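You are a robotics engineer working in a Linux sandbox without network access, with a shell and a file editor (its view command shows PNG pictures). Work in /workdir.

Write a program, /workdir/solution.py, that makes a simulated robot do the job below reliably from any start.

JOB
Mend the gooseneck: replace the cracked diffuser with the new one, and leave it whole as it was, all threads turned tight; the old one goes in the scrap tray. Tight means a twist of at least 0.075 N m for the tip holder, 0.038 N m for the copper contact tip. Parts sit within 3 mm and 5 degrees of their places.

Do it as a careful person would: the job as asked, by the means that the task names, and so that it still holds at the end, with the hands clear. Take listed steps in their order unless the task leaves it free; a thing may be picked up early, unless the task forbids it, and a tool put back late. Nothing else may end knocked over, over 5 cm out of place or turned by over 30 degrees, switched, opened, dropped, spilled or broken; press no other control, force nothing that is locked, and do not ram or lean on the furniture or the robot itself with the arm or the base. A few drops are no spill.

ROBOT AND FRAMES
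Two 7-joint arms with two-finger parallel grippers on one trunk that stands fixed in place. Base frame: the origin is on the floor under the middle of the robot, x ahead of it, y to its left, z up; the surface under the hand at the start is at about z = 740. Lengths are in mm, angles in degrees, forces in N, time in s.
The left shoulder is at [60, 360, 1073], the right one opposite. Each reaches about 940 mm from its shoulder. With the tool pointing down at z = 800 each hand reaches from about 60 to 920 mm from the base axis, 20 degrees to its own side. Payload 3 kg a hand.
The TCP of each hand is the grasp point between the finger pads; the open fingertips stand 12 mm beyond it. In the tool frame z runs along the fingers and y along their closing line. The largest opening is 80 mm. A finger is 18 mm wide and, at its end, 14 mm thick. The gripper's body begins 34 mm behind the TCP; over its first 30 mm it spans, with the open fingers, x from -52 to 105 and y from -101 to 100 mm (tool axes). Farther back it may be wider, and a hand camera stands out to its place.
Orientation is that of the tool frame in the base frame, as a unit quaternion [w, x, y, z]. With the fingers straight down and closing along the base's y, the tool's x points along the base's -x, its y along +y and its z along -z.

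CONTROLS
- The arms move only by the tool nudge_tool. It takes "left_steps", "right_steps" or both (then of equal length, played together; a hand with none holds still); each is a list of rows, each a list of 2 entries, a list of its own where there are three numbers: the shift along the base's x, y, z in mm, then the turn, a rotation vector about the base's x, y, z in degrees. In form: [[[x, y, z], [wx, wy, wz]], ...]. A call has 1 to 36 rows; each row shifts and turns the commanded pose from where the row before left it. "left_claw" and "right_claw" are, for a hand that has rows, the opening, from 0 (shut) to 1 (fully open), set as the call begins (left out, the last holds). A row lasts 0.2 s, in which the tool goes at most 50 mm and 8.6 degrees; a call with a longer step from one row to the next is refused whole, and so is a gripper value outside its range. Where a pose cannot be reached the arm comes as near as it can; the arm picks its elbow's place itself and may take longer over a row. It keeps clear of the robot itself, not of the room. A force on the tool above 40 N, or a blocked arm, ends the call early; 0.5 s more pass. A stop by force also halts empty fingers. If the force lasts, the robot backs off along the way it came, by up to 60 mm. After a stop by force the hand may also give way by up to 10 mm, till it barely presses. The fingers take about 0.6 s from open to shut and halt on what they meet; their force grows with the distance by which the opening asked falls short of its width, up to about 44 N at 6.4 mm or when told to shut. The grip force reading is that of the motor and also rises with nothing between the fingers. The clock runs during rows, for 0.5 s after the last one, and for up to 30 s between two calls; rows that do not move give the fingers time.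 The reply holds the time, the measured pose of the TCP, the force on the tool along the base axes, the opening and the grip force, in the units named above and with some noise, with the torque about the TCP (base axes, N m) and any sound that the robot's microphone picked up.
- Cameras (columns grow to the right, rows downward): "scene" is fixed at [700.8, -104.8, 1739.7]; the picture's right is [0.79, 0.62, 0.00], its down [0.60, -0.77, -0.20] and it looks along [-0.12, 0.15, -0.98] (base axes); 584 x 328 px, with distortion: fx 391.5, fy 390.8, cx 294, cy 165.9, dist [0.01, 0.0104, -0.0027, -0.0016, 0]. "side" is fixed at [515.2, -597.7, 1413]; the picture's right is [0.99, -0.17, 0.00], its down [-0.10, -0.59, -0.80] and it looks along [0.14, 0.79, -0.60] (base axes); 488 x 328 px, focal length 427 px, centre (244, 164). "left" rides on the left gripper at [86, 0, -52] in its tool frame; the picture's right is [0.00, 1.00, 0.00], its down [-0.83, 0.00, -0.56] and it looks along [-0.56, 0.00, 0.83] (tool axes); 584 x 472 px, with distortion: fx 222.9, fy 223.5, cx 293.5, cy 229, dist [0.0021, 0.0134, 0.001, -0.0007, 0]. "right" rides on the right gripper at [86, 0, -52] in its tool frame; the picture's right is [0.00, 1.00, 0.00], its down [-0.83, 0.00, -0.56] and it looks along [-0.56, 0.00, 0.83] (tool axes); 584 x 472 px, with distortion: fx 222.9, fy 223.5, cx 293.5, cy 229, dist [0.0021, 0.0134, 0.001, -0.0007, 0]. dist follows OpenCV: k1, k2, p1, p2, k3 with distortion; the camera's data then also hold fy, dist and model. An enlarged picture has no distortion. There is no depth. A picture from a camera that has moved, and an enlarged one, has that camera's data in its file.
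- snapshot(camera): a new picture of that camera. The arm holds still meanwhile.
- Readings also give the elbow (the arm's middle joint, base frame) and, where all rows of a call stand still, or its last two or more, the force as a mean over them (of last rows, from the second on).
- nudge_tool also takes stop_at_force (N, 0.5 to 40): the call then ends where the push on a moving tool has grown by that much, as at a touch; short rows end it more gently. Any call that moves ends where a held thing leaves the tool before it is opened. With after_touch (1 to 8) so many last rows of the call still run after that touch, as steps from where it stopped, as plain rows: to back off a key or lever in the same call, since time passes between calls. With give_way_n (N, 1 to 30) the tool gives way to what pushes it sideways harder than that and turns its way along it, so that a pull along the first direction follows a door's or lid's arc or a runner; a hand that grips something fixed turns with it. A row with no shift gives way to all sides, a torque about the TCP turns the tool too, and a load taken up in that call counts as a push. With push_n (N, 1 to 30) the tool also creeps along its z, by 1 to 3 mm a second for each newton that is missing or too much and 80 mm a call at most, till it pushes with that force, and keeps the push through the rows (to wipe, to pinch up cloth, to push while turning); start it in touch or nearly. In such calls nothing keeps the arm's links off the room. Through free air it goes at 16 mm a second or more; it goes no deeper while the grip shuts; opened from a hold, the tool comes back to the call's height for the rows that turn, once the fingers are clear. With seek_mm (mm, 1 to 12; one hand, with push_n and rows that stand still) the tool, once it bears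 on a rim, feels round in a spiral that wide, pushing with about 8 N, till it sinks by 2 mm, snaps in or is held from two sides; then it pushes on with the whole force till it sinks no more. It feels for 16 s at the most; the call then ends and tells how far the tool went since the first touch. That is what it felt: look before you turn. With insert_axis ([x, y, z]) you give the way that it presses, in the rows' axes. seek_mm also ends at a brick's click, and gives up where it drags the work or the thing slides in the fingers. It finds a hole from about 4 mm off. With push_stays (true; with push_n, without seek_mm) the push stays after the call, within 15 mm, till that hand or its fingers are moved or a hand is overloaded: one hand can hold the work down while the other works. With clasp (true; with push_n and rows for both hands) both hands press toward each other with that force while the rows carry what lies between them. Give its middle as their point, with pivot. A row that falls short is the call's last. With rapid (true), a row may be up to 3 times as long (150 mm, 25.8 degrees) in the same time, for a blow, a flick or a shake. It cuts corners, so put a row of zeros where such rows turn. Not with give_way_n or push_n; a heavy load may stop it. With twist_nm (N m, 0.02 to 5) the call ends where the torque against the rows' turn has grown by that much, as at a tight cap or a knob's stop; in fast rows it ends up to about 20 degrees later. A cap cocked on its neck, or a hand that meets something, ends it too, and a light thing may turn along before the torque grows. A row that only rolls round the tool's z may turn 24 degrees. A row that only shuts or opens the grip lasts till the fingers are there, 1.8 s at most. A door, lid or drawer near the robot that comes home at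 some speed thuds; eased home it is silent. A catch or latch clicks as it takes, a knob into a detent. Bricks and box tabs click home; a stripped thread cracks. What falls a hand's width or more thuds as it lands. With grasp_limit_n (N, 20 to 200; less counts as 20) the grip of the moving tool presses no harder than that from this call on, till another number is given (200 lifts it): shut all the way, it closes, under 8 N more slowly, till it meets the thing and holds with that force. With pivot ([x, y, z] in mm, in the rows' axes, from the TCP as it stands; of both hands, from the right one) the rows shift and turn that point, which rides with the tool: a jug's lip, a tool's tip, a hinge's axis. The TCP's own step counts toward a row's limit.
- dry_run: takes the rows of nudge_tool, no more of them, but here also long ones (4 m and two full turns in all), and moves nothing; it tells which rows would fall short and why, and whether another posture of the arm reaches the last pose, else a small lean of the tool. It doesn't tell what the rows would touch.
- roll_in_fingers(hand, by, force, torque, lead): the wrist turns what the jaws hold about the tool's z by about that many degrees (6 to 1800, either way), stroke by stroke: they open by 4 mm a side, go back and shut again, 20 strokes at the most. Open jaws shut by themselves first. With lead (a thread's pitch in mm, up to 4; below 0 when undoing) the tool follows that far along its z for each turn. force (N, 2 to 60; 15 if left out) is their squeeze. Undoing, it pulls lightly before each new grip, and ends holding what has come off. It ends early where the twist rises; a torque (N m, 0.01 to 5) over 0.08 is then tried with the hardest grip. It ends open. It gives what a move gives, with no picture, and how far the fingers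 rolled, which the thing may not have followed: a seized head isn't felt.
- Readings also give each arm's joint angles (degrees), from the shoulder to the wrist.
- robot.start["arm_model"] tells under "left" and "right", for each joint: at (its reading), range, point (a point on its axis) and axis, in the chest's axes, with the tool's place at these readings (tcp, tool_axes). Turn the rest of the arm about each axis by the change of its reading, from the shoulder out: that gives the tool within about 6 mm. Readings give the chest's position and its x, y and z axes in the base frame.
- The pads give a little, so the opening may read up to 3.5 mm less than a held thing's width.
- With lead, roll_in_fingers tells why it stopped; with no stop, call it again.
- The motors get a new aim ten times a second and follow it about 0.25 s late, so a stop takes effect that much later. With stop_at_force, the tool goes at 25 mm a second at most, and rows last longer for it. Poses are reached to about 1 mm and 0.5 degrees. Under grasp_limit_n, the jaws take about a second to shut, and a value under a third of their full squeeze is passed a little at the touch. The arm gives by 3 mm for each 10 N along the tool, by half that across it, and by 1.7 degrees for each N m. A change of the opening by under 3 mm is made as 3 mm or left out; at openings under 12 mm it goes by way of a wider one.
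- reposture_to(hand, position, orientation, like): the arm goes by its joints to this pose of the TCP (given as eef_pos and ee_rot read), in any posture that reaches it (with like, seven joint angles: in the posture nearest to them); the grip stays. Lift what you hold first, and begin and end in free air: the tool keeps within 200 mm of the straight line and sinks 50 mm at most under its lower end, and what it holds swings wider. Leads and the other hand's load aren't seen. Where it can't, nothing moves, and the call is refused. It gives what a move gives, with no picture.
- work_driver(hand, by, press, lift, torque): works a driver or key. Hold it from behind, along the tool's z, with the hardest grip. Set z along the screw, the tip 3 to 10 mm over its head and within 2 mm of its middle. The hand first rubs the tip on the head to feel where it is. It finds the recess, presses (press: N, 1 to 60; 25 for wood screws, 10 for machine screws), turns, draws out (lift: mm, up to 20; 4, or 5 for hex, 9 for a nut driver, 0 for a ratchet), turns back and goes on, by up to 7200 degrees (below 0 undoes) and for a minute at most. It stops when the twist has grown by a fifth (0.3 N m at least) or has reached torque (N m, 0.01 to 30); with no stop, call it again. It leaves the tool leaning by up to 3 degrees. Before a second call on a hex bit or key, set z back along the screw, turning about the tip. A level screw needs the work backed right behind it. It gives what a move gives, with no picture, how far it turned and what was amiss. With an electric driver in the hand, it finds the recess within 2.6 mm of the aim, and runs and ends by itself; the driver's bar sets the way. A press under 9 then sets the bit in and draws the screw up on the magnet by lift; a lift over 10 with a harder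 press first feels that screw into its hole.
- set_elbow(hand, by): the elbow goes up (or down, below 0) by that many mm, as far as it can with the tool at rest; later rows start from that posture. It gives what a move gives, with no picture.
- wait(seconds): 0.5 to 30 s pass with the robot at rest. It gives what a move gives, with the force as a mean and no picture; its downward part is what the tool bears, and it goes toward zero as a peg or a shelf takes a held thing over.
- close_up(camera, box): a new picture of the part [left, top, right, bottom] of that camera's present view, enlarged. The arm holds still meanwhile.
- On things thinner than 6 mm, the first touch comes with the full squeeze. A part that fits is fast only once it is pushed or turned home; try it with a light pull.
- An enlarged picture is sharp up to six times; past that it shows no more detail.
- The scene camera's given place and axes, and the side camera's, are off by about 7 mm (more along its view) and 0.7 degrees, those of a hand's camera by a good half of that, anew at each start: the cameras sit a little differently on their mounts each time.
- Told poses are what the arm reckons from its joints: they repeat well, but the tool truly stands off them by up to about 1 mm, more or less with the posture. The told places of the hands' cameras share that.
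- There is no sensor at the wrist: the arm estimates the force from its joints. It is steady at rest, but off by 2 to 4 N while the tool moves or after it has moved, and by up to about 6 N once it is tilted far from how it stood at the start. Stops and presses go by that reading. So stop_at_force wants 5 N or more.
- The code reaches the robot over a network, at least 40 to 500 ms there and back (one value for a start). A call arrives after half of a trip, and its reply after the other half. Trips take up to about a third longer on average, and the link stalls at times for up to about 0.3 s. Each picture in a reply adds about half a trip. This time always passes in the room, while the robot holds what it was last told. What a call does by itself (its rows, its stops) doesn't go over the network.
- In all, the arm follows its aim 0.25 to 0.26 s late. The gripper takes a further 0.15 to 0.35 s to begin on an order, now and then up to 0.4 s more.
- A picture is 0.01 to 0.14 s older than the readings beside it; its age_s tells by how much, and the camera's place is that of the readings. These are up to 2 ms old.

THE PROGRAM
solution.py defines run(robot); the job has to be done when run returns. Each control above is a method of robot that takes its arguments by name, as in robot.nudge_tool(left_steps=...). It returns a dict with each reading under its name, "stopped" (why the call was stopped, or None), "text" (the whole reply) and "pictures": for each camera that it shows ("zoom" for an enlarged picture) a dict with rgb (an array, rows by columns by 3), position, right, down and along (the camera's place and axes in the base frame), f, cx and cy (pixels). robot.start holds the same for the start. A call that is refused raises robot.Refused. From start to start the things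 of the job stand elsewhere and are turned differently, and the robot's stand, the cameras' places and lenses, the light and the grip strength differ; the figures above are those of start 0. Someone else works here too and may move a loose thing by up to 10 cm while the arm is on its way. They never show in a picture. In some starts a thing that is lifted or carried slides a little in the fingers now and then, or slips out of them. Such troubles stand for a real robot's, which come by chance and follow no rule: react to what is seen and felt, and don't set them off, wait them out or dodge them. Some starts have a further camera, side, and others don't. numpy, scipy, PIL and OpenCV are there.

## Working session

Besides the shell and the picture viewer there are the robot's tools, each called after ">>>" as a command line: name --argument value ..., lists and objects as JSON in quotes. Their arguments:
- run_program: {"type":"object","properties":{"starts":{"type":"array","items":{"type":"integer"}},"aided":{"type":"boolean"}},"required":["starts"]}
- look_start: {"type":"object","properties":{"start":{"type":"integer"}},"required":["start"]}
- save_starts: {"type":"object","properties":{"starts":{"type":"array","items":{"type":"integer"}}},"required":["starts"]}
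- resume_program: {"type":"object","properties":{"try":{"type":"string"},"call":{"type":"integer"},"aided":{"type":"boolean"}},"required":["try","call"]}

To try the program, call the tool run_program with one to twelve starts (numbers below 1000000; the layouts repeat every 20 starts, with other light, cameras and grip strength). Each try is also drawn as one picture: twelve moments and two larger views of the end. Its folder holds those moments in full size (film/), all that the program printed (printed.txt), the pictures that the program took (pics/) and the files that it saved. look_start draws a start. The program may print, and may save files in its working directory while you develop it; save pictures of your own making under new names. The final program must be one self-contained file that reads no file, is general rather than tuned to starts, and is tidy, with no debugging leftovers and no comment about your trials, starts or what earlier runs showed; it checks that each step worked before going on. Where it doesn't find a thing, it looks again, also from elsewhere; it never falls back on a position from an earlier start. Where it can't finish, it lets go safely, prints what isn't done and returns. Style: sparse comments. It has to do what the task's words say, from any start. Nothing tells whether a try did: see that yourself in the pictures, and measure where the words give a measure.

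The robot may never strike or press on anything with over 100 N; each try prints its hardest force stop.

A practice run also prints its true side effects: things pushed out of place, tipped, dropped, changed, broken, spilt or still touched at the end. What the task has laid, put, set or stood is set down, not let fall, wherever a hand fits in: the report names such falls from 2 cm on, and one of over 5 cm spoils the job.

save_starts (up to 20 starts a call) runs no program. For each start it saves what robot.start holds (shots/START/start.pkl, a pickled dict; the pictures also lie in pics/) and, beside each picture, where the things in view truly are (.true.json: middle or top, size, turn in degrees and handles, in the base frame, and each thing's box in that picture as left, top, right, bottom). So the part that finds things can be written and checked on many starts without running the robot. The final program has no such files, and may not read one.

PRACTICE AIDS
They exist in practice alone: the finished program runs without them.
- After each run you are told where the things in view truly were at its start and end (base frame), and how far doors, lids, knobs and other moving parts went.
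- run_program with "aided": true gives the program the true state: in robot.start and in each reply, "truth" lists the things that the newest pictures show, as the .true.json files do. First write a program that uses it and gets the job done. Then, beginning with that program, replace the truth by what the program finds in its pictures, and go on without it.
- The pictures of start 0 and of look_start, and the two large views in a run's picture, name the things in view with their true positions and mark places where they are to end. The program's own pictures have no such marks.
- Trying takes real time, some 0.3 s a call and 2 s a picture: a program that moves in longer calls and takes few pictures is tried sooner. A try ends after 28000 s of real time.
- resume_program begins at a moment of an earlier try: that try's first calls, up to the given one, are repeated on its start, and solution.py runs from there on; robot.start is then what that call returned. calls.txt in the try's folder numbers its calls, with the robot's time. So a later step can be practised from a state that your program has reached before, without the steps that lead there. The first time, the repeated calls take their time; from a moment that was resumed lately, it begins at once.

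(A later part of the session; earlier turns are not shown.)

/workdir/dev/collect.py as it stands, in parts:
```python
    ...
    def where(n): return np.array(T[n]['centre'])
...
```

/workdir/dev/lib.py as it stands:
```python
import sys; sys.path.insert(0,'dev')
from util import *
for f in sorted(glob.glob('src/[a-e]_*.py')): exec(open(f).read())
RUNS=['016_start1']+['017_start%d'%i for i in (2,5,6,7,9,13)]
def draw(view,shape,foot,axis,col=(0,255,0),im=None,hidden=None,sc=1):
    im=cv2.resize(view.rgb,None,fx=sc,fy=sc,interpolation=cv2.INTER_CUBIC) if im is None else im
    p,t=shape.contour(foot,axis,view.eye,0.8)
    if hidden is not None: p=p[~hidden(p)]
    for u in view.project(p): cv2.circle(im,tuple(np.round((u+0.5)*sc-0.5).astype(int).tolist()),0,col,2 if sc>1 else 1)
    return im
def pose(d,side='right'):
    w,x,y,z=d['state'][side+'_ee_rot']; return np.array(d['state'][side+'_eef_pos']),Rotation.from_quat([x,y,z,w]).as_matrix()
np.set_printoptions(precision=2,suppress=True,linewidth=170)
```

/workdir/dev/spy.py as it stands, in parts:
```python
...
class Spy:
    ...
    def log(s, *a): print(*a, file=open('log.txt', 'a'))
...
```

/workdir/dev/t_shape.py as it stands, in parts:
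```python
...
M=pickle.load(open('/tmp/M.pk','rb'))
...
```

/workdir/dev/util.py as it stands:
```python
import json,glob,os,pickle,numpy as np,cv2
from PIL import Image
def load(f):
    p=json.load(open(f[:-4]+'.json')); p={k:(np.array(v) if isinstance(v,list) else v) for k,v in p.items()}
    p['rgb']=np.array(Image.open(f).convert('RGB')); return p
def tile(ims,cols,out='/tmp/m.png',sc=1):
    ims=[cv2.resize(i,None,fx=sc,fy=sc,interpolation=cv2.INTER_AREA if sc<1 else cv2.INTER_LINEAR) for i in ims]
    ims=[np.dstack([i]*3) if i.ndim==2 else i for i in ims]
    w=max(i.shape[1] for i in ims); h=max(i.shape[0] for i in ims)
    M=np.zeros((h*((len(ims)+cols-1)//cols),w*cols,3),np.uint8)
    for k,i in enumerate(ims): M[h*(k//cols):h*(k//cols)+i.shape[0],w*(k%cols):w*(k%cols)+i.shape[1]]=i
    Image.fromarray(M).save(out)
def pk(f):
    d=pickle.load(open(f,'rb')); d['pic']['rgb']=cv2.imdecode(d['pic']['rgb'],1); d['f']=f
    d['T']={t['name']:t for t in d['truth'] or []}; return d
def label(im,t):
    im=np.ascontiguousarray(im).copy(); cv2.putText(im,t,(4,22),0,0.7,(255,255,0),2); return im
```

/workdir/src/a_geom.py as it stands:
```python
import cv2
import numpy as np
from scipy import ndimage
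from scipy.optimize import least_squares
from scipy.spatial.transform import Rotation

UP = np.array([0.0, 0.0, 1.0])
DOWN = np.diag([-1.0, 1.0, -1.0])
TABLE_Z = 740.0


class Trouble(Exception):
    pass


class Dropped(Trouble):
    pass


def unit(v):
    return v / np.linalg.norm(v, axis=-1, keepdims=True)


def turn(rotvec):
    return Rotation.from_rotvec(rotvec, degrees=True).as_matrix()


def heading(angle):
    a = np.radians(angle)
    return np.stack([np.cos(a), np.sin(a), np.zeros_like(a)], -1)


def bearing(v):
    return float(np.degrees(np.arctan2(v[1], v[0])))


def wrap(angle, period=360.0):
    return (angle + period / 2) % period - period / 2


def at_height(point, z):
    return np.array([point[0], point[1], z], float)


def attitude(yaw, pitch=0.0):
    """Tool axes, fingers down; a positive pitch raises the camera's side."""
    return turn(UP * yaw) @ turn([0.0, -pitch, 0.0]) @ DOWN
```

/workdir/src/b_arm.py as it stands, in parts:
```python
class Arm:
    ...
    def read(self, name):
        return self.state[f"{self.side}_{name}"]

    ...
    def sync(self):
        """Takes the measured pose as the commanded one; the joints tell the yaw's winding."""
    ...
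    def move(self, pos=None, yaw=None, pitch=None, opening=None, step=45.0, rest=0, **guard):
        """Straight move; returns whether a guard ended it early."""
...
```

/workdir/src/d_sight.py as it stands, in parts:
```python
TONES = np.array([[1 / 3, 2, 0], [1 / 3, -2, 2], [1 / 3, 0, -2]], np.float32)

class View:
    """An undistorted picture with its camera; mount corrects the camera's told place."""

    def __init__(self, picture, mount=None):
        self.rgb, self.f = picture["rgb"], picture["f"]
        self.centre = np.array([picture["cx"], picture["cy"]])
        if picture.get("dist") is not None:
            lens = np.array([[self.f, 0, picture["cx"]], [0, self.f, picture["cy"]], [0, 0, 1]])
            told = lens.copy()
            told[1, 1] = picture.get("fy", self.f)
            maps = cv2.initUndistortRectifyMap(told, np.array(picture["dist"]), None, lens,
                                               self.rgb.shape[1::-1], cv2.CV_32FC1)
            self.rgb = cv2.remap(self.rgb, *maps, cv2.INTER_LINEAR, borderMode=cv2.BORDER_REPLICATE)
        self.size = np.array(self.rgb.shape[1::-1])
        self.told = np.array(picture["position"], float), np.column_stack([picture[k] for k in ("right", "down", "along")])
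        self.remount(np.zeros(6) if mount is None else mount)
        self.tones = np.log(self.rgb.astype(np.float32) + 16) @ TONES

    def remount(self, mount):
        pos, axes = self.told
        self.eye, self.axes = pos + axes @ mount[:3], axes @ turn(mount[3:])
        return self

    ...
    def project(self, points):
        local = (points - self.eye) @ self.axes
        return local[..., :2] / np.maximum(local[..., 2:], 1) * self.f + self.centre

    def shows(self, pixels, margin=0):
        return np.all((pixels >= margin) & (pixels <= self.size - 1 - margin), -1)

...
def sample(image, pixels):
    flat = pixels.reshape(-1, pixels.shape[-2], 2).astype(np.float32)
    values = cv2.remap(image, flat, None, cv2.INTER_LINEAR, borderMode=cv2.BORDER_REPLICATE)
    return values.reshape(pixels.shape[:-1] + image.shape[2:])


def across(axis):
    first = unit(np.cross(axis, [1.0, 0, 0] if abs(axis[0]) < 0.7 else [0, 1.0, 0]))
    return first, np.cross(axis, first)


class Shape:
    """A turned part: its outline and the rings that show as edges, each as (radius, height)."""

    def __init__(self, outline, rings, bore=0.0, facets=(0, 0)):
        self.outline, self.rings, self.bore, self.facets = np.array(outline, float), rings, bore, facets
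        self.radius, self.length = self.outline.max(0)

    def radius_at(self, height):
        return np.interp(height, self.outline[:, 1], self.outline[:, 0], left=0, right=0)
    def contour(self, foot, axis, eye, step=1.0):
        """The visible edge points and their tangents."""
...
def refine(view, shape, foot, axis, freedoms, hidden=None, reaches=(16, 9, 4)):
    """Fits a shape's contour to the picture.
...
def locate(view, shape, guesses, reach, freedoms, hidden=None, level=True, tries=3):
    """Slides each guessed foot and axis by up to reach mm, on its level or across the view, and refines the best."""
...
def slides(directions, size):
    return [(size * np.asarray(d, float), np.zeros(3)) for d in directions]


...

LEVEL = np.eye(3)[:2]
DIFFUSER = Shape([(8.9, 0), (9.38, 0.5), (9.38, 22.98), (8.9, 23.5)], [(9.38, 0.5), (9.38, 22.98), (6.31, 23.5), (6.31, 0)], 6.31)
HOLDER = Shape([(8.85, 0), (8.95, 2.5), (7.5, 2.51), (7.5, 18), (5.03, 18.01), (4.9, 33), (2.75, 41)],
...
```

```bash
cd /workdir; cat > dev/t_cal.py <<'E'
exec(open('dev/lib.py').read())
ims=[]; M={}
for r in RUNS:
    ds=[pk(f) for f in sorted(glob.glob(f'runs/{r}/d/*_cal_zoom.pk'))]
    A=at_height(ds[0]['T']['copper gas nozzle']['centre'],920.5); vs=[];L=[];sh=[]
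    for d in ds:
        v=View(d['pic']); ray=unit(A-v.eye)
        g,_,s=locate(v,NOZZLE_MOUTH,[(A+ray*k,UP) for k in (-5,0,5)],15,slides(np.eye(3),4),level=False)
        f,a,q=refine(v,TIP_FACE,g,UP,slides(across(ray),0.5),reaches=(5,3))
        vs.append(v); L.append((f-v.eye)@v.axes); sh.append((round(s,2),round(q,2)))
    def res(x,use=(0,1,3,4)):
        out=[]
        for i in use:
            v=vs[i].remount(x[3:]); e=(x[:3]-v.eye)@v.axes-L[i]; u=unit(L[i]); out+=[(e-0.6*u*(e@u))/0.1]
        return np.r_[np.concatenate(out),x[3:6]/4,x[6:]/0.5,(x[2]-920.5)/0.1]
    o=least_squares(res,np.r_[A,np.zeros(6)]); M[r]=o.x
    print(r,o.x[:3]-A,o.x[3:],np.min(sh,0)); print('    ',np.array([(o.x[:3]-v.remount(o.x[3:]).eye)@v.axes-l for v,l in zip(vs,L)]).round(2).tolist())
pickle.dump(M,open('/tmp/M.pk','wb'))
E
python dev/t_cal.py; python dev/t_shape.py | grep held0 | sort -s -k1,1
```

```text
016_start1 [0.19 0.97 0.  ] [-4.95 -0.48  0.65 -0.04  0.25  0.31] [0.87 0.96]
     [[0.03, -0.04, 0.21], [-0.01, -0.09, -0.17], [-0.26, 0.07, 0.03], [-0.12, 0.11, -0.01], [0.1, 0.04, 0.1]]
017_start2 [-0.26  0.36  0.  ] [ 1.05 -0.97  1.25 -0.63 -0.23 -0.11] [0.83 0.95]
     [[-0.01, 0.03, 0.07], [0.0, 0.01, -0.1], [0.07, -0.05, -0.65], [0.05, -0.04, 0.11], [-0.04, -0.01, -0.13]]
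017_start5 [ 0.33  0.65 -0.  ] [ 1.04  3.2   1.48 -0.26  0.3   0.12] [0.85 0.95]
     [[0.01, 0.0, 0.09], [-0.0, 0.03, -0.03], [-0.32, 0.16, -0.26], [0.03, -0.06, -0.02], [-0.04, 0.01, -0.08]]
017_start6 [-0.73 -0.59  0.  ] [-0.49 -1.85  2.54  0.24  0.08  0.55] [0.84 0.95]
     [[0.01, -0.13, 0.32], [0.03, -0.16, 0.21], [-0.23, -0.42, -0.01], [-0.23, 0.2, 0.06], [0.19, 0.06, -0.28]]
017_start7 [0.33 0.32 0.  ] [-1.16 -0.78 -0.87  0.58 -0.24  0.19] [0.88 0.96]
     [[0.0, -0.09, 0.55], [0.02, -0.04, -0.27], [-0.09, -0.48, -0.16], [-0.08, 0.04, -0.16], [0.06, 0.03, -0.01]]
017_start9 [-0.91  1.35 -0.  ] [-2.66  2.72 -3.89 -0.1   0.62 -0.27] [0.85 0.92]
     [[0.01, 0.03, -0.16], [-0.06, -0.0, -0.12], [0.27, 0.16, -0.8], [0.04, 0.07, 0.13], [0.0, -0.06, 0.11]]
017_start13 [ 0.47 -0.   -0.  ] [-1.59 -0.27 -2.61 -0.1  -0.2   0.17] [0.86 0.93]
     [[-0.0, -0.02, 0.12], [0.02, 0.03, 0.24], [-0.0, -0.1, -0.9], [0.02, -0.08, -0.1], [-0.04, 0.02, -0.27]]
_start1 072_held0_diffuser 0.92 [-0.21 -0.07 -0.31] free [-0.17 -0.06 -0.3 ] [-0.31 -0.34] 0.92
_start1 090_held0_diffuser 0.91 [-0.15 -0.45 -0.4 ] free [-0.11 -0.48 -0.39] [-0.3  -0.04] 0.92
_start1 112_held0_holder 0.90 [-0.08 -0.13 -0.48] free [-0.06 -0.2  -0.56] [ 0.21 -0.1 ] 0.90
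_start1 139_held0_nozzle 0.88 [ 0.1   0.5  -0.21] free [ 0.13  0.51 -0.17] [-0.18 -0.91] 0.88
_start2 072_held0_diffuser 0.82 [-0.58  0.42  0.24] free [-0.57  0.45  0.28] [-0.04 -0.46] 0.82
_start2 090_held0_diffuser 0.81 [-0.11  0.1   0.4 ] free [-0.13  0.09  0.45] [0.08 0.15] 0.81
_start2 112_held0_holder 0.91 [ 0.12  0.29 -0.24] free [ 0.18  0.3  -0.33] [ 0.54 -0.01] 0.91
_start2 140_held0_nozzle 0.87 [-0.17  0.61  0.02] free [-0.17  0.6   0.1 ] [ 0.1  -0.22] 0.86
_start5 072_held0_diffuser 0.85 [-0.12 -0.11 -0.09] free [-0.1  -0.07 -0.07] [ 0.12 -0.64] 0.85
_start5 099_held0_diffuser 0.86 [-0.28 -0.93 -0.21] free [-0.25 -0.95 -0.2 ] [0.18 0.11] 0.87
_start5 121_held0_holder 0.92 [ 0.24 -0.56 -0.23] free [ 0.3  -0.55 -0.32] [ 0.68 -0.19] 0.93
_start5 149_held0_nozzle 0.88 [-0.11  0.45 -0.25] free [-0.12  0.46 -0.17] [ 0.14 -0.52] 0.88
_start6 072_held0_diffuser 0.86 [0.38 0.7  0.27] free [0.39 0.72 0.31] [-0.03 -0.51] 0.86
_start6 090_held0_diffuser 0.85 [1.24 0.36 0.76] free [1.2  0.36 0.82] [0.3  0.17] 0.85
_start6 112_held0_holder 0.92 [0.07 0.62 0.08] free [ 0.15  0.6  -0.12] [1.6  0.14] 0.94
_start6 140_held0_nozzle 0.87 [-0.65  0.27 -0.18] free [-0.64  0.29 -0.16] [ 0.2  -0.36] 0.87
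_start7 072_held0_diffuser 0.82 [ 0.65  0.16 -0.39] free [ 0.69  0.11 -0.4 ] [0.4  0.23] 0.82
_start7 090_held0_diffuser 0.77 [ 0.64 -0.2  -0.5 ] free [ 0.26 -0.14 -0.59] [ 3.33 -0.62] 0.79
_start7 112_held0_holder 0.91 [ 1.09 -0.79 -0.48] free [ 1.19 -0.78 -0.66] [ 0.96 -0.1 ] 0.92
_start7 140_held0_nozzle 0.87 [ 0.48  0.22 -0.48] free [ 0.52  0.21 -0.51] [ 0.28 -0.33] 0.88
start13 072_held0_diffuser 0.80 [ 0.72 -0.31 -0.07] free [ 0.74 -0.27 -0.05] [ 0.08 -0.43] 0.80
start13 090_held0_diffuser 0.81 [ 0.32 -0.34 -0.14] free [ 0.35 -0.35 -0.13] [0.23 0.18] 0.80
start13 112_held0_holder 0.91 [ 0.26 -0.31 -0.32] free [ 0.39 -0.27 -0.47] [ 0.71 -0.35] 0.91
start13 140_held0_nozzle 0.87 [-0.48 -0.03 -0.33] free [-0.47 -0.03 -0.28] [ 0.23 -0.06] 0.87
```

```bash
cd /workdir; sed -i 's/a positive pitch raises the camera/a positive pitch lowers the camera/' src/a_geom.py; sed -n '/^  8[5-9] \|^  9[0-9] \|^  11[0-9] \|^  14[0-9] /p' runs/017_start2/log.txt | cut -c1-170; sed -n 88,96p runs/017_start2/calls.txt | cut -c1-200
cat > dev/x1.py <<'E'


def run(robot):
    robot = Spy(robot); R = Arm(robot, 'right')
    A = np.array([660., -60, 0])
    def e(tag): print(tag, (R.pos - R.aim).round(1), end=' ; ')
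    R.move(A + 925 * UP, 0, 0); e('first')
    for d in (0.0, 0.0, 0.3, 0.3, 0.3, 1, 1, 1, 2, 2, 2, 4, 4, 4):
        R.move(R.aim - UP * d, step=2); e(d)
    print()
    for k in range(6):
        R.move(R.aim + [0.3, 0, 0]); e('x')
    print()
    for k in range(3):
        R.move(R.aim + UP * 3, step=1, rest=3); e('rest')
    print()
    for off in ([1.8, 0, 0], [0, -2.5, 0], [-2.5, 2, 0]):
        R.move(A + off + 910 * UP, 0, 0, step=10); t = R.move(A + off + 862 * UP, step=4, stop_at_force=6); print('touch', t, R.pos)
        r = robot.nudge_tool(right_steps=[[[0, 0, 0], [0, 0, 0]]] * 5, push_n=10, seek_mm=4); R.state = r; R.sync()
        print(R.pos, r['clock'], [l for l in r['text'].split('\n') if not l.startswith(('left_', 'right', 'clock', 'chest', 'truth'))], r['right_force'])
        R.move(at_height(R.pos, 910), step=5)
E
cat src/a_geom.py src/b_arm.py src/c_bench.py dev/spy.py dev/x1.py > solution.py
```

```text
  87 t222 nudg r  [789.4, -60.6, 755.9] y19.8 p0.1 F[0.5, 2.0, 0.5] w45.4 g0 
  88 t223 nudg r {'right_claw': 0.0} [789.3, -60.7, 755.6] y19.8 p0.1 F[0.57, 1.93, 0.18] w17.0 g40 
  91 t226 nudg r  [789.5, -60.5, 930.4] y19.8 p0.1 F[-1.1, 0.8, -1.8] w17.0 g40 
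  92 t227 nudg r  [658.6, -59.8, 924.8] y0.2 p0.3 F[0.4, 0.9, -1.8] w17.0 g40 
  95 t232 nudg r {'stop_at_force': 6} [659.3, -59.7, 870.7] y-0.2 p0.3 F[0.4, 2.0, 0.4] w17.0 g40 stopped in row 16 (right hand): TOUCH; 
  96 t233 nudg r {'right_claw': 0.56} [659.3, -59.7, 870.7] y-0.2 p0.3 F[0.39, 1.95, 0.37] w45.1 g0 
  97 t234 nudg r  [659.6, -59.7, 919.7] y-0.2 p0.3 F[-1.0, 2.0, -2.3] w45.1 g0 
  110 t248 nudg r {'right_claw': 0.0} [660.2, -319.9, 755.8] y0.3 p0.3 F[1.09, 1.27, 2.17] w13.4 g40 
  113 t250 nudg r  [659.7, -320.1, 929.9] y0.3 p0.4 F[0.2, 2.6, -1.2] w13.4 g40 
  114 t256 nudg r  [660.3, -59.8, 925.4] y-179.9 p0.4 F[-0.9, 0.6, 0.3] w13.4 g40 
  117 t258 nudg r  [659.7, -60.9, 910.4] y-179.7 p0.4 F[-0.9, 2.8, 0.7] w13.4 g40 
  118 t258 nudg r  [660.2, -59.0, 904.6] y-180.2 p0.3 F[0.3, 0.8, 0.6] w13.4 g40 
  119 t260 nudg r {'stop_at_force': 6} [660.8, -59.5, 900.1] y-180.2 p0.2 F[-0.4, 0.3, 1.7] w13.4 g40 stopped in row 5 (right hand): TOUCH; 
  141 t384 nudg r  [509.9, -260.2, 991.8] y-0.0 p0.2 F[0.2, 0.9, -1.1] w25.4 g40 
  142 t386 nudg r  [659.7, -60.3, 992.3] y0.0 p0.2 F[-1.2, 0.6, -0.2] w25.4 g39 
  145 t388 nudg r  [660.0, -60.3, 959.8] y0.0 p0.2 F[0.9, 1.2, 0.2] w25.4 g40 
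  146 t392 nudg r {'stop_at_force': 7} [659.8, -60.0, 905.1] y0.0 p0.2 F[0.2, 1.3, -3.0] w25.4 g40 stopped in row 16 (right hand): TOUCH; 
  147 t395 nudg r {'stop_at_force': 22} [660.1, -59.7, 894.8] y0.0 p0.5 F[-4.5, -0.9, 15.3] w25.4 g40 heard: snap
  148 t397 nudg r {'right_claw': 0.56} [660.1, -59.7, 894.8] y0.0 p0.5 F[-0.71, 0.72, 1.26] w44.5 g0 
  149 t398 nudg r  [659.6, -59.9, 961.5] y-0.0 p0.3 F[0.1, 1.2, -1.4] w44.5 g0 
88 223.2 s nudge_tool
89 223.4 s snapshot
90 223.7 s close_up
91 225.7 s nudge_tool
92 227.4 s nudge_tool
93 227.5 s snapshot
94 227.8 s close_up
95 231.8 s nudge_tool
96 233.4 s nudge_tool
```

>>> resume_program --try "017_start2" --call 92

```text
start 2: the program crashed; ended at 227 s after 0 calls; force stops 0; side effects: tn diffuser is still touched; picture: runs/018_start2/film.png
truly, at the start (base frame, mm): new diffuser middle [790.0, -61.0, 752.0], turned 135.0 degrees; copper contact tip middle [660.0, -60.0, 906.0], turned -90.0 degrees; copper gas nozzle middle [660.0, -60.0, 879.0], turned -90.0 degrees; scrap tray inside top [680.0, 210.0, 744.0], turned -90.0 degrees; scrap tray middle [680.0, 210.0, 755.0], turned -90.0 degrees
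truly, at the end (base frame, mm): new diffuser middle [660.0, -60.0, 921.0], turned 114.0 degrees; tip holder middle [660.0, -320.0, 749.0], turned -80.0 degrees; copper contact tip middle [660.0, -320.0, 767.0], turned -80.0 degrees; copper gas nozzle middle [510.0, -260.0, 782.0], turned -85.0 degrees; cracked diffuser middle [491.0, -120.0, 752.0], turned -110.0 degrees; scrap tray inside top [680.0, 210.0, 744.0], turned -90.0 degrees; scrap tray middle [680.0, 210.0, 755.0], turned -90.0 degrees; gooseneck leaflet middle [1022.0, -32.0, 873.0], turned -89.0 degrees; spare parts carton middle [840.0, -390.0, 755.0], turned -98.0 degrees
Traceback (most recent call last):
  File "solution.py", line 226, in run
    robot = Spy(robot); R = Arm(robot, 'right')
                            ~~~^^^^^^^^^^^^^^^^
  File "solution.py", line 57, in __init__
    camera = robot.start["pictures"][side]
             ~~~~~~~~~~~~~~~~~~~~~~~^^^^^^
KeyError: 'right'
```

```bash
cd /workdir; sed -i '/camera = robot.start\["pictures"\]\[side\]/d; /self.lens = (camera/d' src/b_arm.py; sed -i 's/^    A = np.array(\[660., -60, 0\])/    A = np.array([660., -60, 0]); print(_os.getcwd(), _os.path.exists("\/workdir\/runs"))/' dev/x1.py; cat src/a_geom.py src/b_arm.py src/c_bench.py dev/spy.py dev/x1.py > solution.py
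```

```text
(no output)
```

>>> resume_program --try "017_start2" --call 92

```text
start 2: the program ran to its end; ended at 295 s after 36 calls; force stops 0; side effects: tn diffuser is still touched; picture: runs/019_start2/film.png
truly, at the start (base frame, mm): new diffuser middle [790.0, -61.0, 752.0], turned 135.0 degrees; copper contact tip middle [660.0, -60.0, 906.0], turned -90.0 degrees; copper gas nozzle middle [660.0, -60.0, 879.0], turned -90.0 degrees; scrap tray inside top [680.0, 210.0, 744.0], turned -90.0 degrees; scrap tray middle [680.0, 210.0, 755.0], turned -90.0 degrees
truly, at the end (base frame, mm): new diffuser middle [659.0, -60.0, 906.0], turned 113.0 degrees; tip holder middle [660.0, -320.0, 749.0], turned -80.0 degrees; copper contact tip middle [660.0, -320.0, 767.0], turned -80.0 degrees; copper gas nozzle middle [510.0, -260.0, 782.0], turned -85.0 degrees; cracked diffuser middle [491.0, -120.0, 752.0], turned -110.0 degrees; scrap tray inside top [680.0, 210.0, 744.0], turned -90.0 degrees; scrap tray middle [680.0, 210.0, 755.0], turned -90.0 degrees; gooseneck leaflet middle [1022.0, -32.0, 873.0], turned -89.0 degrees; spare parts carton middle [840.0, -390.0, 755.0], turned -98.0 degrees
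/workdir/runs/019_start2 True
first [0.9 0.3 0.1] ; 0.0 [ 0.8  0.2 -0.1] ; 0.0 [0.8 0.2 0. ] ; 0.3 [0.8 0.2 0.3] ; 0.3 [0.8 0.2 0.6] ; 0.3 [ 0.8  0.3 -0.1] ; 1 [ 0.9  0.1 -0. ] ; 1 [ 0.8  0.4 -0.3] ; 1 [ 0.9  0.5 -0.3] ; 2 [0.7 0.3 0.3] ; 2 [1.  0.3 0.3] ; 2 [0.6 0.4 0.2] ; 4 [0.9 0.5 0.4] ; 4 [0.8 0.9 0.2] ; 4 [0.8 0.6 0.2] ; 
x [0.5 0.6 0.3] ; x [ 0.7 -0.2  0.3] ; x [ 0.3 -0.2  0.3] ; x [0.9 0.3 0.2] ; x [0.6 0.3 0.3] ; x [0.3 0.3 0.2] ; 
rest [0.3 0.2 0.4] ; rest [ 0.3  0.1 -0.2] ; rest [0.9 0.5 0.5] ; 
touch True [662.6 -59.9 894.6]
[657.2 -63.1 894.4] 262.6 ['the right tool went since the first touch: [-5.5, -3.3, -0.1]', 'stopped in row 5 (right hand): it sank and bears again, or is held from two sides; the commanded pose is now the measured one'] [2.0, 1.3, 0.9]
touch True [660.8 -62.6 894.5]
[659.5 -59.1 870.5] 282.6 ['the right tool went since the first touch: [-1.5, 3.4, -24.0]', 'stopped in row 5 (right hand): it sank and bears again, or is held from two sides; the commanded pose is now the measured one'] [-0.2, 2.2, 0.5]
touch True [657.9 -58.  894.7]
[658.7 -59.2 870.5] 292.7 ['the right tool went since the first touch: [0.9, -1.3, -23.9]', 'stopped in row 5 (right hand): it sank and bears again, or is held from two sides; the commanded pose is now the measured one'] [0.6, 1.1, 1.5]
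```

```bash
cd /workdir; ls runs/002_start0/pics runs/003_start0/pics | head -40; cat > dev/t_top.py <<'E'
exec(open('dev/lib.py').read())
ims=[]
for r in RUNS[:6]:
    for c in ('005_survey_right','004_survey_left','003_survey_scene'):
        d=pk(f'runs/{r}/d/{c}.pk'); v=View(d['pic'])
        g=np.stack(np.meshgrid(np.arange(1150,250,-3.),np.arange(600,-800,-3.),[740.],indexing='ij'),-1)[:,:,0]
        u=v.project(g); im=sample(v.rgb,u)*v.shows(u)[...,None]; ims.append(im.astype(np.uint8))
tile(ims,3)
E
python dev/t_top.py
```

```text
runs/002_start0/pics:
000_left.json
000_left.png
000_right.json
000_right.png
000_scene.json
000_scene.png
000_side.json
000_side.png
001_zoom.json
001_zoom.png
002_zoom.json
002_zoom.png
003_zoom.json
003_zoom.png
004_zoom.json
004_zoom.png
005_zoom.json
005_zoom.png
006_zoom.json
006_zoom.png
007_zoom.json
007_zoom.png

runs/003_start0/pics:
000_left.json
000_left.png
000_right.json
000_right.png
000_scene.json
000_scene.png
000_side.json
000_side.png
003_left.json
003_left.png
004_left.json
004_left.png
005_zoom.json
005_zoom.png
006_left.json
```

View /tmp/m.png

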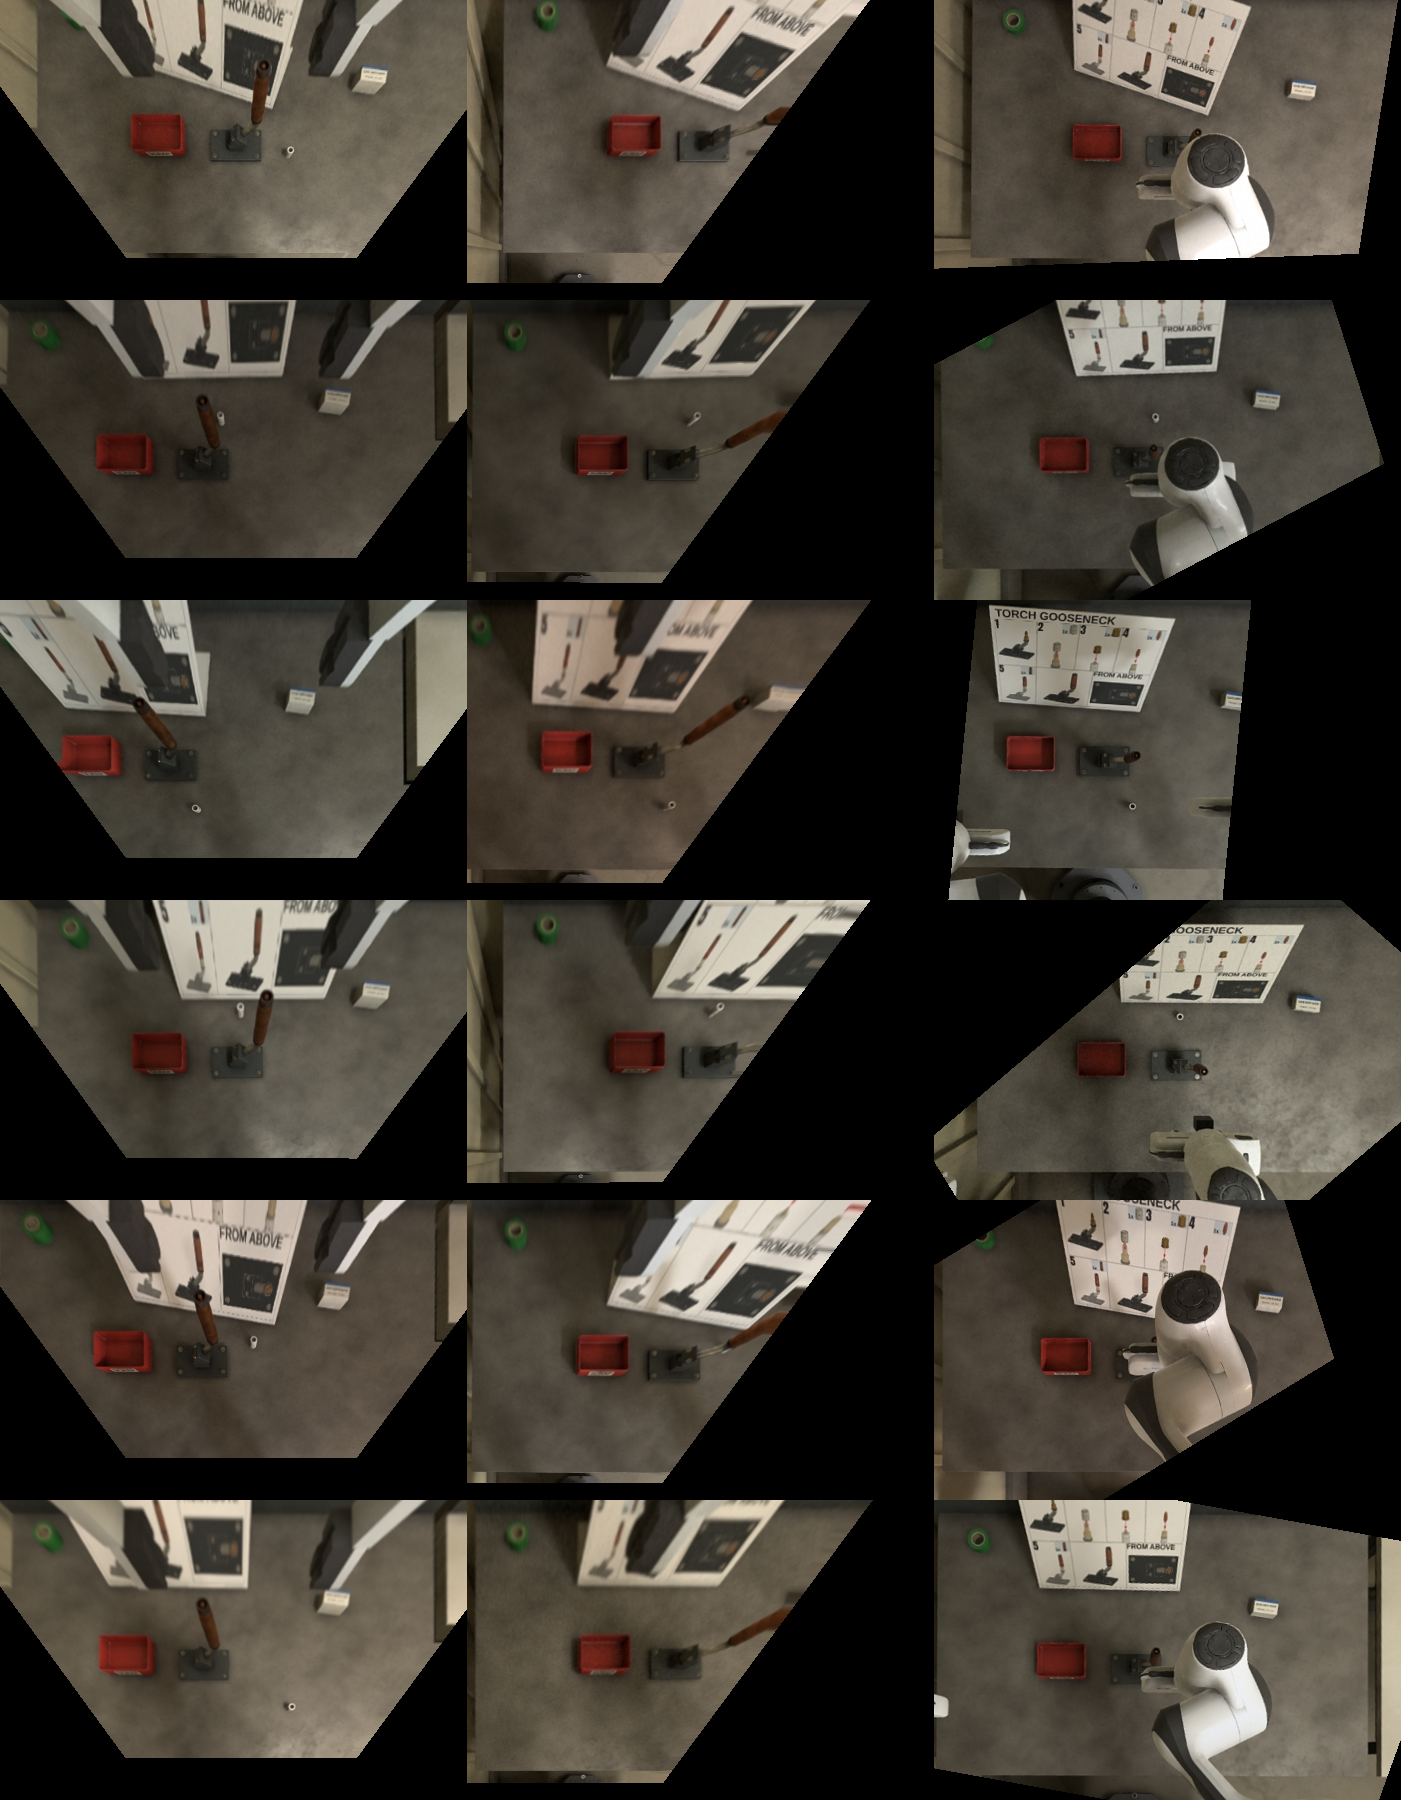

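```bash
cd /workdir; python - <<'E'
import pickle,numpy as np
for s in range(20):
    d=pickle.load(open(f'shots/{s}/start.pkl','rb')); p=d['pictures']
    print(s,d['left_eef_pos'],d['right_eef_pos'],d['left_ee_rot'],d['right_ee_rot'],p['right']['rgb'].shape,p['right']['f'],np.round(p['right']['dist'],3),np.round(p['left']['dist'],3)) if s%2==0 else 0
print(d['arm_model']['right'].keys()); print(d['arm_model']['right']['range'], d['arm_model']['right']['point'][0], d['chest position'])
E
grep -h -o "would fall short.*" runs/0*/printed.txt | head -3; grep -l dry_run dev/*.py
```

```text
0 [646.5, 228.6, 1155.4] [519.4, -201.9, 1178.4] [0.002, 0.0, 1.0, 0.0] [-0.001, 0.0, 1.0, 0.0] (472, 584, 3) 222.9 [ 0.002  0.013  0.001 -0.001  0.   ] [ 0.002  0.013  0.001 -0.001  0.   ]
2 [507.6, 232.3, 1156.2] [498.5, -278.4, 1150.6] [0.0, 0.0, 1.0, 0.0] [0.0, -0.001, 1.0, 0.0] (472, 584, 3) 222.9 [ 0.002  0.013  0.001 -0.001  0.   ] [ 0.002  0.013  0.001 -0.001  0.   ]
4 [473.6, 214.0, 1196.9] [564.1, -259.0, 1157.3] [0.0, 0.0, 1.0, 0.0] [0.0, -0.001, 1.0, 0.0] (472, 584, 3) 222.9 [ 0.002  0.013  0.001 -0.001  0.   ] [ 0.002  0.013  0.001 -0.001  0.   ]
6 [648.6, 213.6, 1103.0] [534.5, -287.2, 1183.7] [0.0, 0.0, 1.0, 0.0] [0.001, -0.003, 1.0, 0.0] (472, 584, 3) 222.9 [ 0.002  0.013  0.001 -0.001  0.   ] [ 0.002  0.013  0.001 -0.001  0.   ]
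8 [471.6, 225.1, 1174.3] [565.0, -325.5, 1098.3] [0.0, 0.0, 1.0, 0.0] [0.0, 0.0, 1.0, 0.0] (472, 584, 3) 222.9 [ 0.002  0.013  0.001 -0.001  0.   ] [ 0.002  0.013  0.001 -0.001  0.   ]
10 [478.6, 80.7, 1194.1] [503.0, -289.0, 1202.2] [0.0, 0.0, 1.0, 0.0] [-0.001, 0.001, 1.0, 0.0] (472, 584, 3) 222.9 [ 0.002  0.013  0.001 -0.001  0.   ] [ 0.002  0.013  0.001 -0.001  0.   ]
12 [601.6, 239.8, 1177.5] [622.9, -229.7, 1187.9] [0.0, 0.0, 1.0, 0.001] [0.0, 0.0, 1.0, 0.0] (472, 584, 3) 222.9 [ 0.002  0.013  0.001 -0.001  0.   ] [ 0.002  0.013  0.001 -0.001  0.   ]
14 [577.0, 118.1, 1190.8] [582.9, -317.7, 1131.5] [0.0, -0.001, 1.0, 0.0] [0.0, 0.0, 1.0, 0.0] (472, 584, 3) 222.9 [ 0.002  0.013  0.001 -0.001  0.   ] [ 0.002  0.013  0.001 -0.001  0.   ]
16 [662.4, 216.1, 1121.1] [581.1, -312.2, 1147.2] [0.0, 0.0, 1.0, 0.0] [0.0, -0.001, 1.0, 0.0] (472, 584, 3) 222.9 [ 0.002  0.013  0.001 -0.001  0.   ] [ 0.002  0.013  0.001 -0.001  0.   ]
18 [559.8, 203.3, 1178.4] [492.5, -295.2, 1179.7] [0.0, 0.0, 1.0, 0.0] [0.0, 0.0, 1.0, 0.0] (472, 584, 3) 222.9 [ 0.002  0.013  0.001 -0.001  0.   ] [ 0.002  0.013  0.001 -0.001  0.   ]
dict_keys(['at', 'range', 'point', 'axis', 'slides', 'tcp', 'tool_axes'])
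[[-164.0, 164.0], [-99.0, 99.0], [-164.0, 164.0], [6.0, 174.0], [-164.0, 164.0], [-33.0, 179.0], [-209.0, 119.0]] [60.0, -360.0, 0.0] [-0.0, 0.0, 1073.0]
would fall short: row 1 (row 1: the arm is stretched; short by 347.0 mm and 0.0 degrees; no clear posture reaches the last pose from here)', 'right hand would fall short': 'row 1 (row 1: the arm is stretched; short by 347.0 mm and 0.0 degrees; no clear posture reaches the last pose from here)', 'pictures': {}}
dev/e8.py
```

```bash
cd /workdir; mkdir -p old; cp -r src old/src1; mv src/d_sight.py src/b_sight.py; rm src/b_arm.py; mv src/c_bench.py src/d_bench.py
cat > src/a_geom.py <<'E'
"""Replaces the cracked diffuser of the torch gooseneck. Lengths are in mm, angles in degrees."""
from itertools import product

import cv2
import numpy as np
from scipy import ndimage
from scipy.optimize import least_squares
from scipy.spatial.transform import Rotation

UP = np.array([0.0, 0.0, 1.0])
LEVEL = np.eye(3)[:2]
TABLE_Z = 740.0


class Trouble(Exception):
    pass


class Lost(Trouble):
    pass


def unit(v):
    return v / np.linalg.norm(v, axis=-1, keepdims=True)


def turn(rotvec):
    return Rotation.from_rotvec(rotvec, degrees=True).as_matrix()


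def heading(angle):
    a = np.radians(angle)
    return np.stack([np.cos(a), np.sin(a), np.zeros_like(a)], -1)


def bearing(v):
    return float(np.degrees(np.arctan2(v[1], v[0])))


def wrap(angle, period=360.0):
    return (angle + period / 2) % period - period / 2


def at_height(point, z):
    return np.array([point[0], point[1], z], float)


def apart(a, b):
    return np.linalg.norm((a - b)[..., :2], axis=-1)


def across(axis):
    first = unit(np.cross(axis, [1.0, 0, 0] if abs(axis[0]) < 0.7 else [0, 1.0, 0]))
    return first, np.cross(axis, first)


def attitude(yaw, pitch=0.0):
    """Tool axes with the fingers down; a positive pitch lowers the camera's side."""
    return turn(UP * yaw) @ turn([0.0, -pitch, 0.0]) @ np.diag([-1.0, 1.0, -1.0])


def righting_pitch(axis):
    """The pitch that stands a held part upright, from its axis in the tool frame."""
    return float(np.degrees(np.arctan2(-axis[0], -axis[2])))
E
python - <<'E'
s=open('/workdir/src/b_sight.py').read()
i=s.index('def across'); j=s.index('class Shape'); s=s[:i]+s[j:]
s=s.replace("LEVEL = np.eye(3)[:2]\n","")
open('/workdir/src/b_sight.py','w').write(s)
E
cat > src/c_plan.py <<'E'


CELL = 3.0
GRID = np.stack(np.meshgrid(np.arange(270, 1110, CELL), np.arange(-900, 780, CELL), [0.0], indexing="ij"), -1)[:, :, 0]


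class Plan:
    """A hand camera's picture laid flat on a level, without the part that the fingers hide."""

    def __init__(self, view, level):
        self.points = GRID + level * UP
        pixels = view.project(self.points)
        self.seen = view.shows(pixels, 2) & (pixels[..., 1] < view.centre[1] + 0.25 * view.f)
        rgb = sample(view.rgb, pixels)
        rgb[~self.seen] = np.median(rgb[self.seen], 0)
        self.tones = tones_of(rgb)
        self.table = np.median(self.tones[self.seen], 0)
        self.contrast = (self.tones - tones_of(cv2.medianBlur(rgb, 51))) * self.seen[..., None]
        self.red = self.seen & ((self.tones - self.table) @ [0, 1, -1] > 1.0)

    def spots(self, pale, leaflet, count):
        """The places that most look like a small white, or else copper-coloured, thing."""
        signal = self.contrast @ np.float32([1, 0, 0] if pale else [0, 0.6, 1])
        signal = np.where(ndimage.binary_dilation(self.red, iterations=3), 0, signal).astype(np.float32)
        blobs = cv2.GaussianBlur(signal, (0, 0), 2.0) - cv2.GaussianBlur(signal, (0, 0), 7.0)
        depth, side = np.moveaxis(leaflet.local(self.points)[..., :2] + [leaflet.DEPTH / 2, 0], -1, 0)
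        hidden = (depth > -6) & (np.abs(side) < leaflet.WIDTH / 2 + 10 + depth)
        blobs[hidden & pale] = 0
        blobs[hidden] *= 0.5
        peaks = (blobs == ndimage.maximum_filter(blobs, 19)) & (blobs > 0.05)
        return self.points[peaks][np.argsort(-blobs[peaks])[:count]]

    def plain(self, spot, radius):
        near = apart(self.points, spot) < radius
        detail = cv2.GaussianBlur(self.tones, (0, 0), 1.0) - cv2.GaussianBlur(self.tones, (0, 0), 3.0)
        return self.seen[near].mean() > 0.6 and np.abs(detail[near & ndimage.binary_erosion(self.seen, iterations=6)]).max() < 0.16

    def tray(self):
        labels, count = ndimage.label(ndimage.binary_closing(self.red, iterations=3))
        areas = np.bincount(labels.ravel(), minlength=count + 2)[1:] * CELL ** 2
        if areas.max() < 8000:
            return None
        (x, y), (a, b), angle = cv2.minAreaRect(self.points[labels == areas.argmax() + 1][:, :2].astype(np.float32))
        return Tray(np.array([x, y]), angle if a > b else angle + 90)


def find_leaflet(plans):
    """The leaflet's foot is a long straight step from the table up to white."""
    best = 0.0, None
    for yaw in np.arange(-50.0, 51):
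        forward, side = heading(yaw), heading(yaw + 90)
        feet = np.array([820.0, 0, 0]) + np.arange(-240, 270, CELL)[:, None, None] * forward + np.arange(-600, 600, 6.0)[:, None] * side
        cells = [((feet + k * forward - GRID[0, 0]) / CELL)[..., 1::-1] for k in (-7, 5)]
        steps, weights = 0.02, 0.1
        for plan in plans:
            (near, near_seen), (far, far_seen) = (np.moveaxis(sample(np.dstack([plan.tones[..., 0], plan.seen]), c), -1, 0) for c in cells)
            seen = near_seen * far_seen > 0.99
            steps, weights = steps + seen * np.clip(far - near, 0, 0.6), weights + seen
        scores = ndimage.uniform_filter1d(steps / weights, int(Leaflet.WIDTH / 6), axis=1, mode="constant")
        if scores.max() > best[0]:
            best = scores.max(), Leaflet(feet.reshape(-1, 3)[scores.argmax()] + forward * Leaflet.DEPTH / 2, yaw)
    return best[1] if best[0] > 0.28 else None
E
python - <<'E'
s=open('/workdir/src/b_sight.py').read()
s=s.replace("self.tones = np.log(self.rgb.astype(np.float32) + 16) @ TONES","self.tones = tones_of(self.rgb)")
s=s.replace('''

class View:''','''

def tones_of(rgb):
    """Brightness, red over green and green over blue, all as logarithms."""
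    return np.log(rgb.astype(np.float32) + 16) @ TONES


class View:''',1)
open('/workdir/src/b_sight.py','w').write(s)
E
cat > src/d_bench.py <<'E'


def block(x, y, z, spacing=9.0):
    spans = [np.linspace(a, b, int(np.ceil((b - a) / spacing)) + 1) for a, b in (x, y, z)]
    return np.stack(np.meshgrid(*spans), -1).reshape(-1, 3)


# Palm, motor housing, side box, camera bracket, camera and wrist, in the tool frame.
HAND_BODY = np.vstack([
    block((-21, 21), (-102, 102), (-60, -34), 15), block((-26, 26), (-104, 104), (-125, -70), 28),
    block((-52, -28), (-16, 16), (-82, -45), 16), block((30, 80), (-6, 6), (-95, -68), 17),
    block((76, 108), (-16, 16), (-80, -62), 18), block((90, 95), (-16, 16), (-49, -49), 16),
    np.vstack([46 * heading(np.arange(0.0, 360, 24)) - z * UP for z in range(108, 260, 25)])])


def hand_points(opening):
    half = opening / 2
    finger = np.vstack([block((-9, 9), (half, half + 14), (-4, 12), 7), block((-10, 10), (half + 4, half + 26), (-34, -18), 11)])
    return np.vstack([HAND_BODY, finger, finger * [1, -1, 1]])


class Prism:
    """An upright obstacle with a rounded rectangle for its footprint."""

    def __init__(self, centre, half, top, yaw=0.0, radius=0.0):
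        self.centre, self.half, self.top, self.radius = at_height(centre, 0), np.array(half), top, radius
        self.yaw, self.frame = yaw, turn(UP * yaw)

    def local(self, points):
        return (points - self.centre) @ self.frame

    def distance(self, points):
        gap = np.abs(self.local(points)[..., :2]) - self.half
        side = np.linalg.norm(np.maximum(gap, 0), axis=-1) + np.minimum(gap.max(-1), 0) - self.radius
        above = points[..., 2] - self.top
        return np.hypot(np.maximum(side, 0), np.maximum(above, 0)) + np.minimum(np.maximum(side, above), 0)


class Leaflet(Prism):
    """A board that leans back, away from the robot."""
    WIDTH, DEPTH, HEIGHT = 420.0, 193.0, 265.0

    def __init__(self, centre, yaw):
        super().__init__(centre, (self.DEPTH / 2, self.WIDTH / 2 + 8), TABLE_Z + self.HEIGHT, yaw)

    def distance(self, points):
        normal = unit(np.array([-self.HEIGHT, 0.0, self.DEPTH]))
        face = (self.local(points) - [-self.DEPTH / 2, 0, TABLE_Z]) @ normal
        return np.maximum(face, super().distance(points))


class Tray(Prism):
    HEIGHT, BOTTOM, WALL = 30.0, 4.0, 8.0

    def __init__(self, centre, yaw):
        super().__init__(centre, (70, 50), TABLE_Z + self.HEIGHT, yaw)

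    def room(self, points):
        """How far the points lie inside the walls."""
        return (self.half - self.WALL - np.abs(self.local(points)[..., :2])).min(-1)

    def distance(self, points):
        return np.maximum(self.room(points), super().distance(points))


def stand_prisms(post, floor):
    """Base plate, bolts, clamp, gooseneck and the bare post."""
    bolts = [Prism(post + [x, y, 0], (0, 0), floor + 14, radius=7) for x in (-33, 33) for y in (-12, 112)]
    return bolts + [Prism(post + [0, 50, 0], (45, 75), floor + 8), Prism(post + [0, 50, 0], (22, 27), floor + 78),
                    Prism(post + [0, 15, 0], (0, 15), floor + 92, radius=10), Prism(post, (0, 0), floor + 100, radius=13),
                    Prism(post, (0, 0), floor + 146, radius=6)]


def clearance(obstacles, points):
    return min(obstacle.distance(points).min() for obstacle in obstacles)
E
cat > dev/lib.py <<'E'
import sys; sys.path.insert(0,'dev')
from util import *
for f in sorted(glob.glob('src/[a-f]_*.py')): exec(compile(open(f).read(),f,'exec'))
RUNS=['016_start1']+['017_start%d'%i for i in (2,5,6,7,9,13)]
def draw(view,shape,foot,axis,col=(0,255,0),im=None,hidden=None,sc=1):
    im=cv2.resize(view.rgb,None,fx=sc,fy=sc,interpolation=cv2.INTER_CUBIC) if im is None else im
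    p,t=shape.contour(foot,axis,view.eye,0.8)
    if hidden is not None: p=p[~hidden(p)]
    for u in view.project(p): cv2.circle(im,tuple(np.round((u+0.5)*sc-0.5).astype(int).tolist()),0,col,2 if sc>1 else 1)
    return im
def pose(d,side='right'):
    w,x,y,z=d['state'][side+'_ee_rot']; return np.array(d['state'][side+'_eef_pos']),Rotation.from_quat([x,y,z,w]).as_matrix()
np.set_printoptions(precision=2,suppress=True,linewidth=170)
E
cat > dev/t_plan.py <<'E'
exec(open('dev/lib.py').read())
import time
for s in range(20):
    d=pickle.load(open(f'shots/{s}/start.pkl','rb')); T={}
    for f in glob.glob(f'shots/{s}/pics/*.true.json'):
        j=json.load(open(f)); 
        for t in (j if isinstance(j,list) else j['things']): T[t['name']]=t
    vs=[View(d['pictures'][c]) for c in ('right','left')]
    t0=time.time(); pl=[Plan(v,740) for v in vs]; lf=find_leaflet(pl); t1=time.time()-t0
    lt=T.get('gooseneck leaflet'); A=np.array(T['copper gas nozzle']['centre'])
    print(s,'leaf',None if lf is None else (lf.centre[:2].round().tolist(),float(lf.yaw)),lt and (lt['centre'][:2],lt['yaw']+90),end=' ')
    if lf is None: print(); continue
    tr=Plan(vs[1],765).tray(); print('tray',tr and (tr.centre[:2]-A[:2]-[20,270]).round(),tr and round(tr.yaw),end=' ')
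    print('noz',apart(Plan(vs[0],879).spots(False,lf,3),A).round(),'dif',apart(Plan(vs[0],752).spots(True,lf,4),np.array(T['new diffuser']['centre'])).round(),'%.1f'%t1)
E
python dev/t_plan.py
```

```text
0 leaf ([941.0, 45.0], 4.0) None tray [-8.  3.] 90 noz [ 24. 167. 563.] dif [636. 638. 267. 614.] 0.4
1 leaf ([979.0, -45.0], -18.0) None tray [-2.  4.] 90 noz [23. 33. 93.] dif [598. 616. 585. 299.] 0.4
2 leaf ([1016.0, -33.0], 1.0) None tray [-8. -0.] 90 noz [  8.  38. 309.] dif [781.   9. 314. 245.] 0.4
3 leaf ([930.0, 19.0], 10.0) None tray [-8. -0.] 90 noz [ 16. 545. 110.] dif [572. 572. 549. 259.] 0.6
4 leaf ([1024.0, 66.0], 0.0) None tray [-6. -6.] 90 noz [ 28. 550. 570.] dif [664. 616. 219. 635.] 0.6
5 leaf ([918.0, 192.0], -4.0) None tray [-0.  2.] 90 noz [ 11. 130. 181.] dif [663. 375. 479. 419.] 0.6
6 leaf ([950.0, -156.0], 0.0) None tray [-2. -1.] 90 noz [ 17. 216. 178.] dif [781. 761. 747. 355.] 0.6
7 leaf ([903.0, -33.0], -10.0) None tray [-8. -3.] 90 noz [ 15.  26. 156.] dif [622.   2. 242. 605.] 0.5
8 leaf ([936.0, 46.0], 2.0) None tray [2. 2.] 90 noz [ 36.  26. 168.] dif [625. 550. 589. 166.] 0.4
9 leaf ([990.0, 63.0], -1.0) None tray [-5. -9.] 90 noz [  3. 527. 516.] dif [473. 598. 328. 473.] 0.6
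10 leaf ([892.0, -177.0], -6.0) None tray [-2.  4.] 90 noz [ 24. 194. 132.] dif [630. 186. 673. 615.] 0.8
11 leaf ([1013.0, -62.0], 3.0) None tray [-1. -0.] 90 noz [ 11. 543. 322.] dif [579. 174. 181. 509.] 0.5
12 leaf ([931.0, -62.0], 2.0) None tray [2. 1.] 90 noz [ 22. 273. 186.] dif [628. 594. 221. 652.] 0.6
13 leaf ([863.0, 10.0], -3.0) None tray [-8.  1.] 90 noz [ 30. 145.  98.] dif [561. 702. 383. 595.] 0.4
14 leaf ([933.0, -125.0], 7.0) None tray [-1. -1.] 90 noz [ 38. 126. 217.] dif [583. 558. 285. 205.] 0.4
15 leaf ([971.0, 34.0], 6.0) ([975.0, 41.0], 5.0) tray [-12.  -4.] 90 noz [  7.  34. 618.] dif [673. 651. 302. 643.] 0.7
16 leaf ([987.0, 93.0], -1.0) None tray [-1.  3.] 90 noz [ 23. 188. 587.] dif [733. 661. 266.   7.] 0.6
17 leaf ([871.0, 90.0], -7.0) None tray [-6.  0.] 90 noz [ 36. 166. 100.] dif [605. 599. 687. 321.] 0.5
18 leaf ([898.0, 31.0], 1.0) None tray [-6.  3.] 90 noz [  7. 147. 139.] dif [475. 604. 123. 553.] 0.5
19 leaf ([995.0, 76.0], 5.0) None tray [-4. -7.] 90 noz [ 21. 257. 234.] dif [436. 346. 683. 481.] 0.4
```

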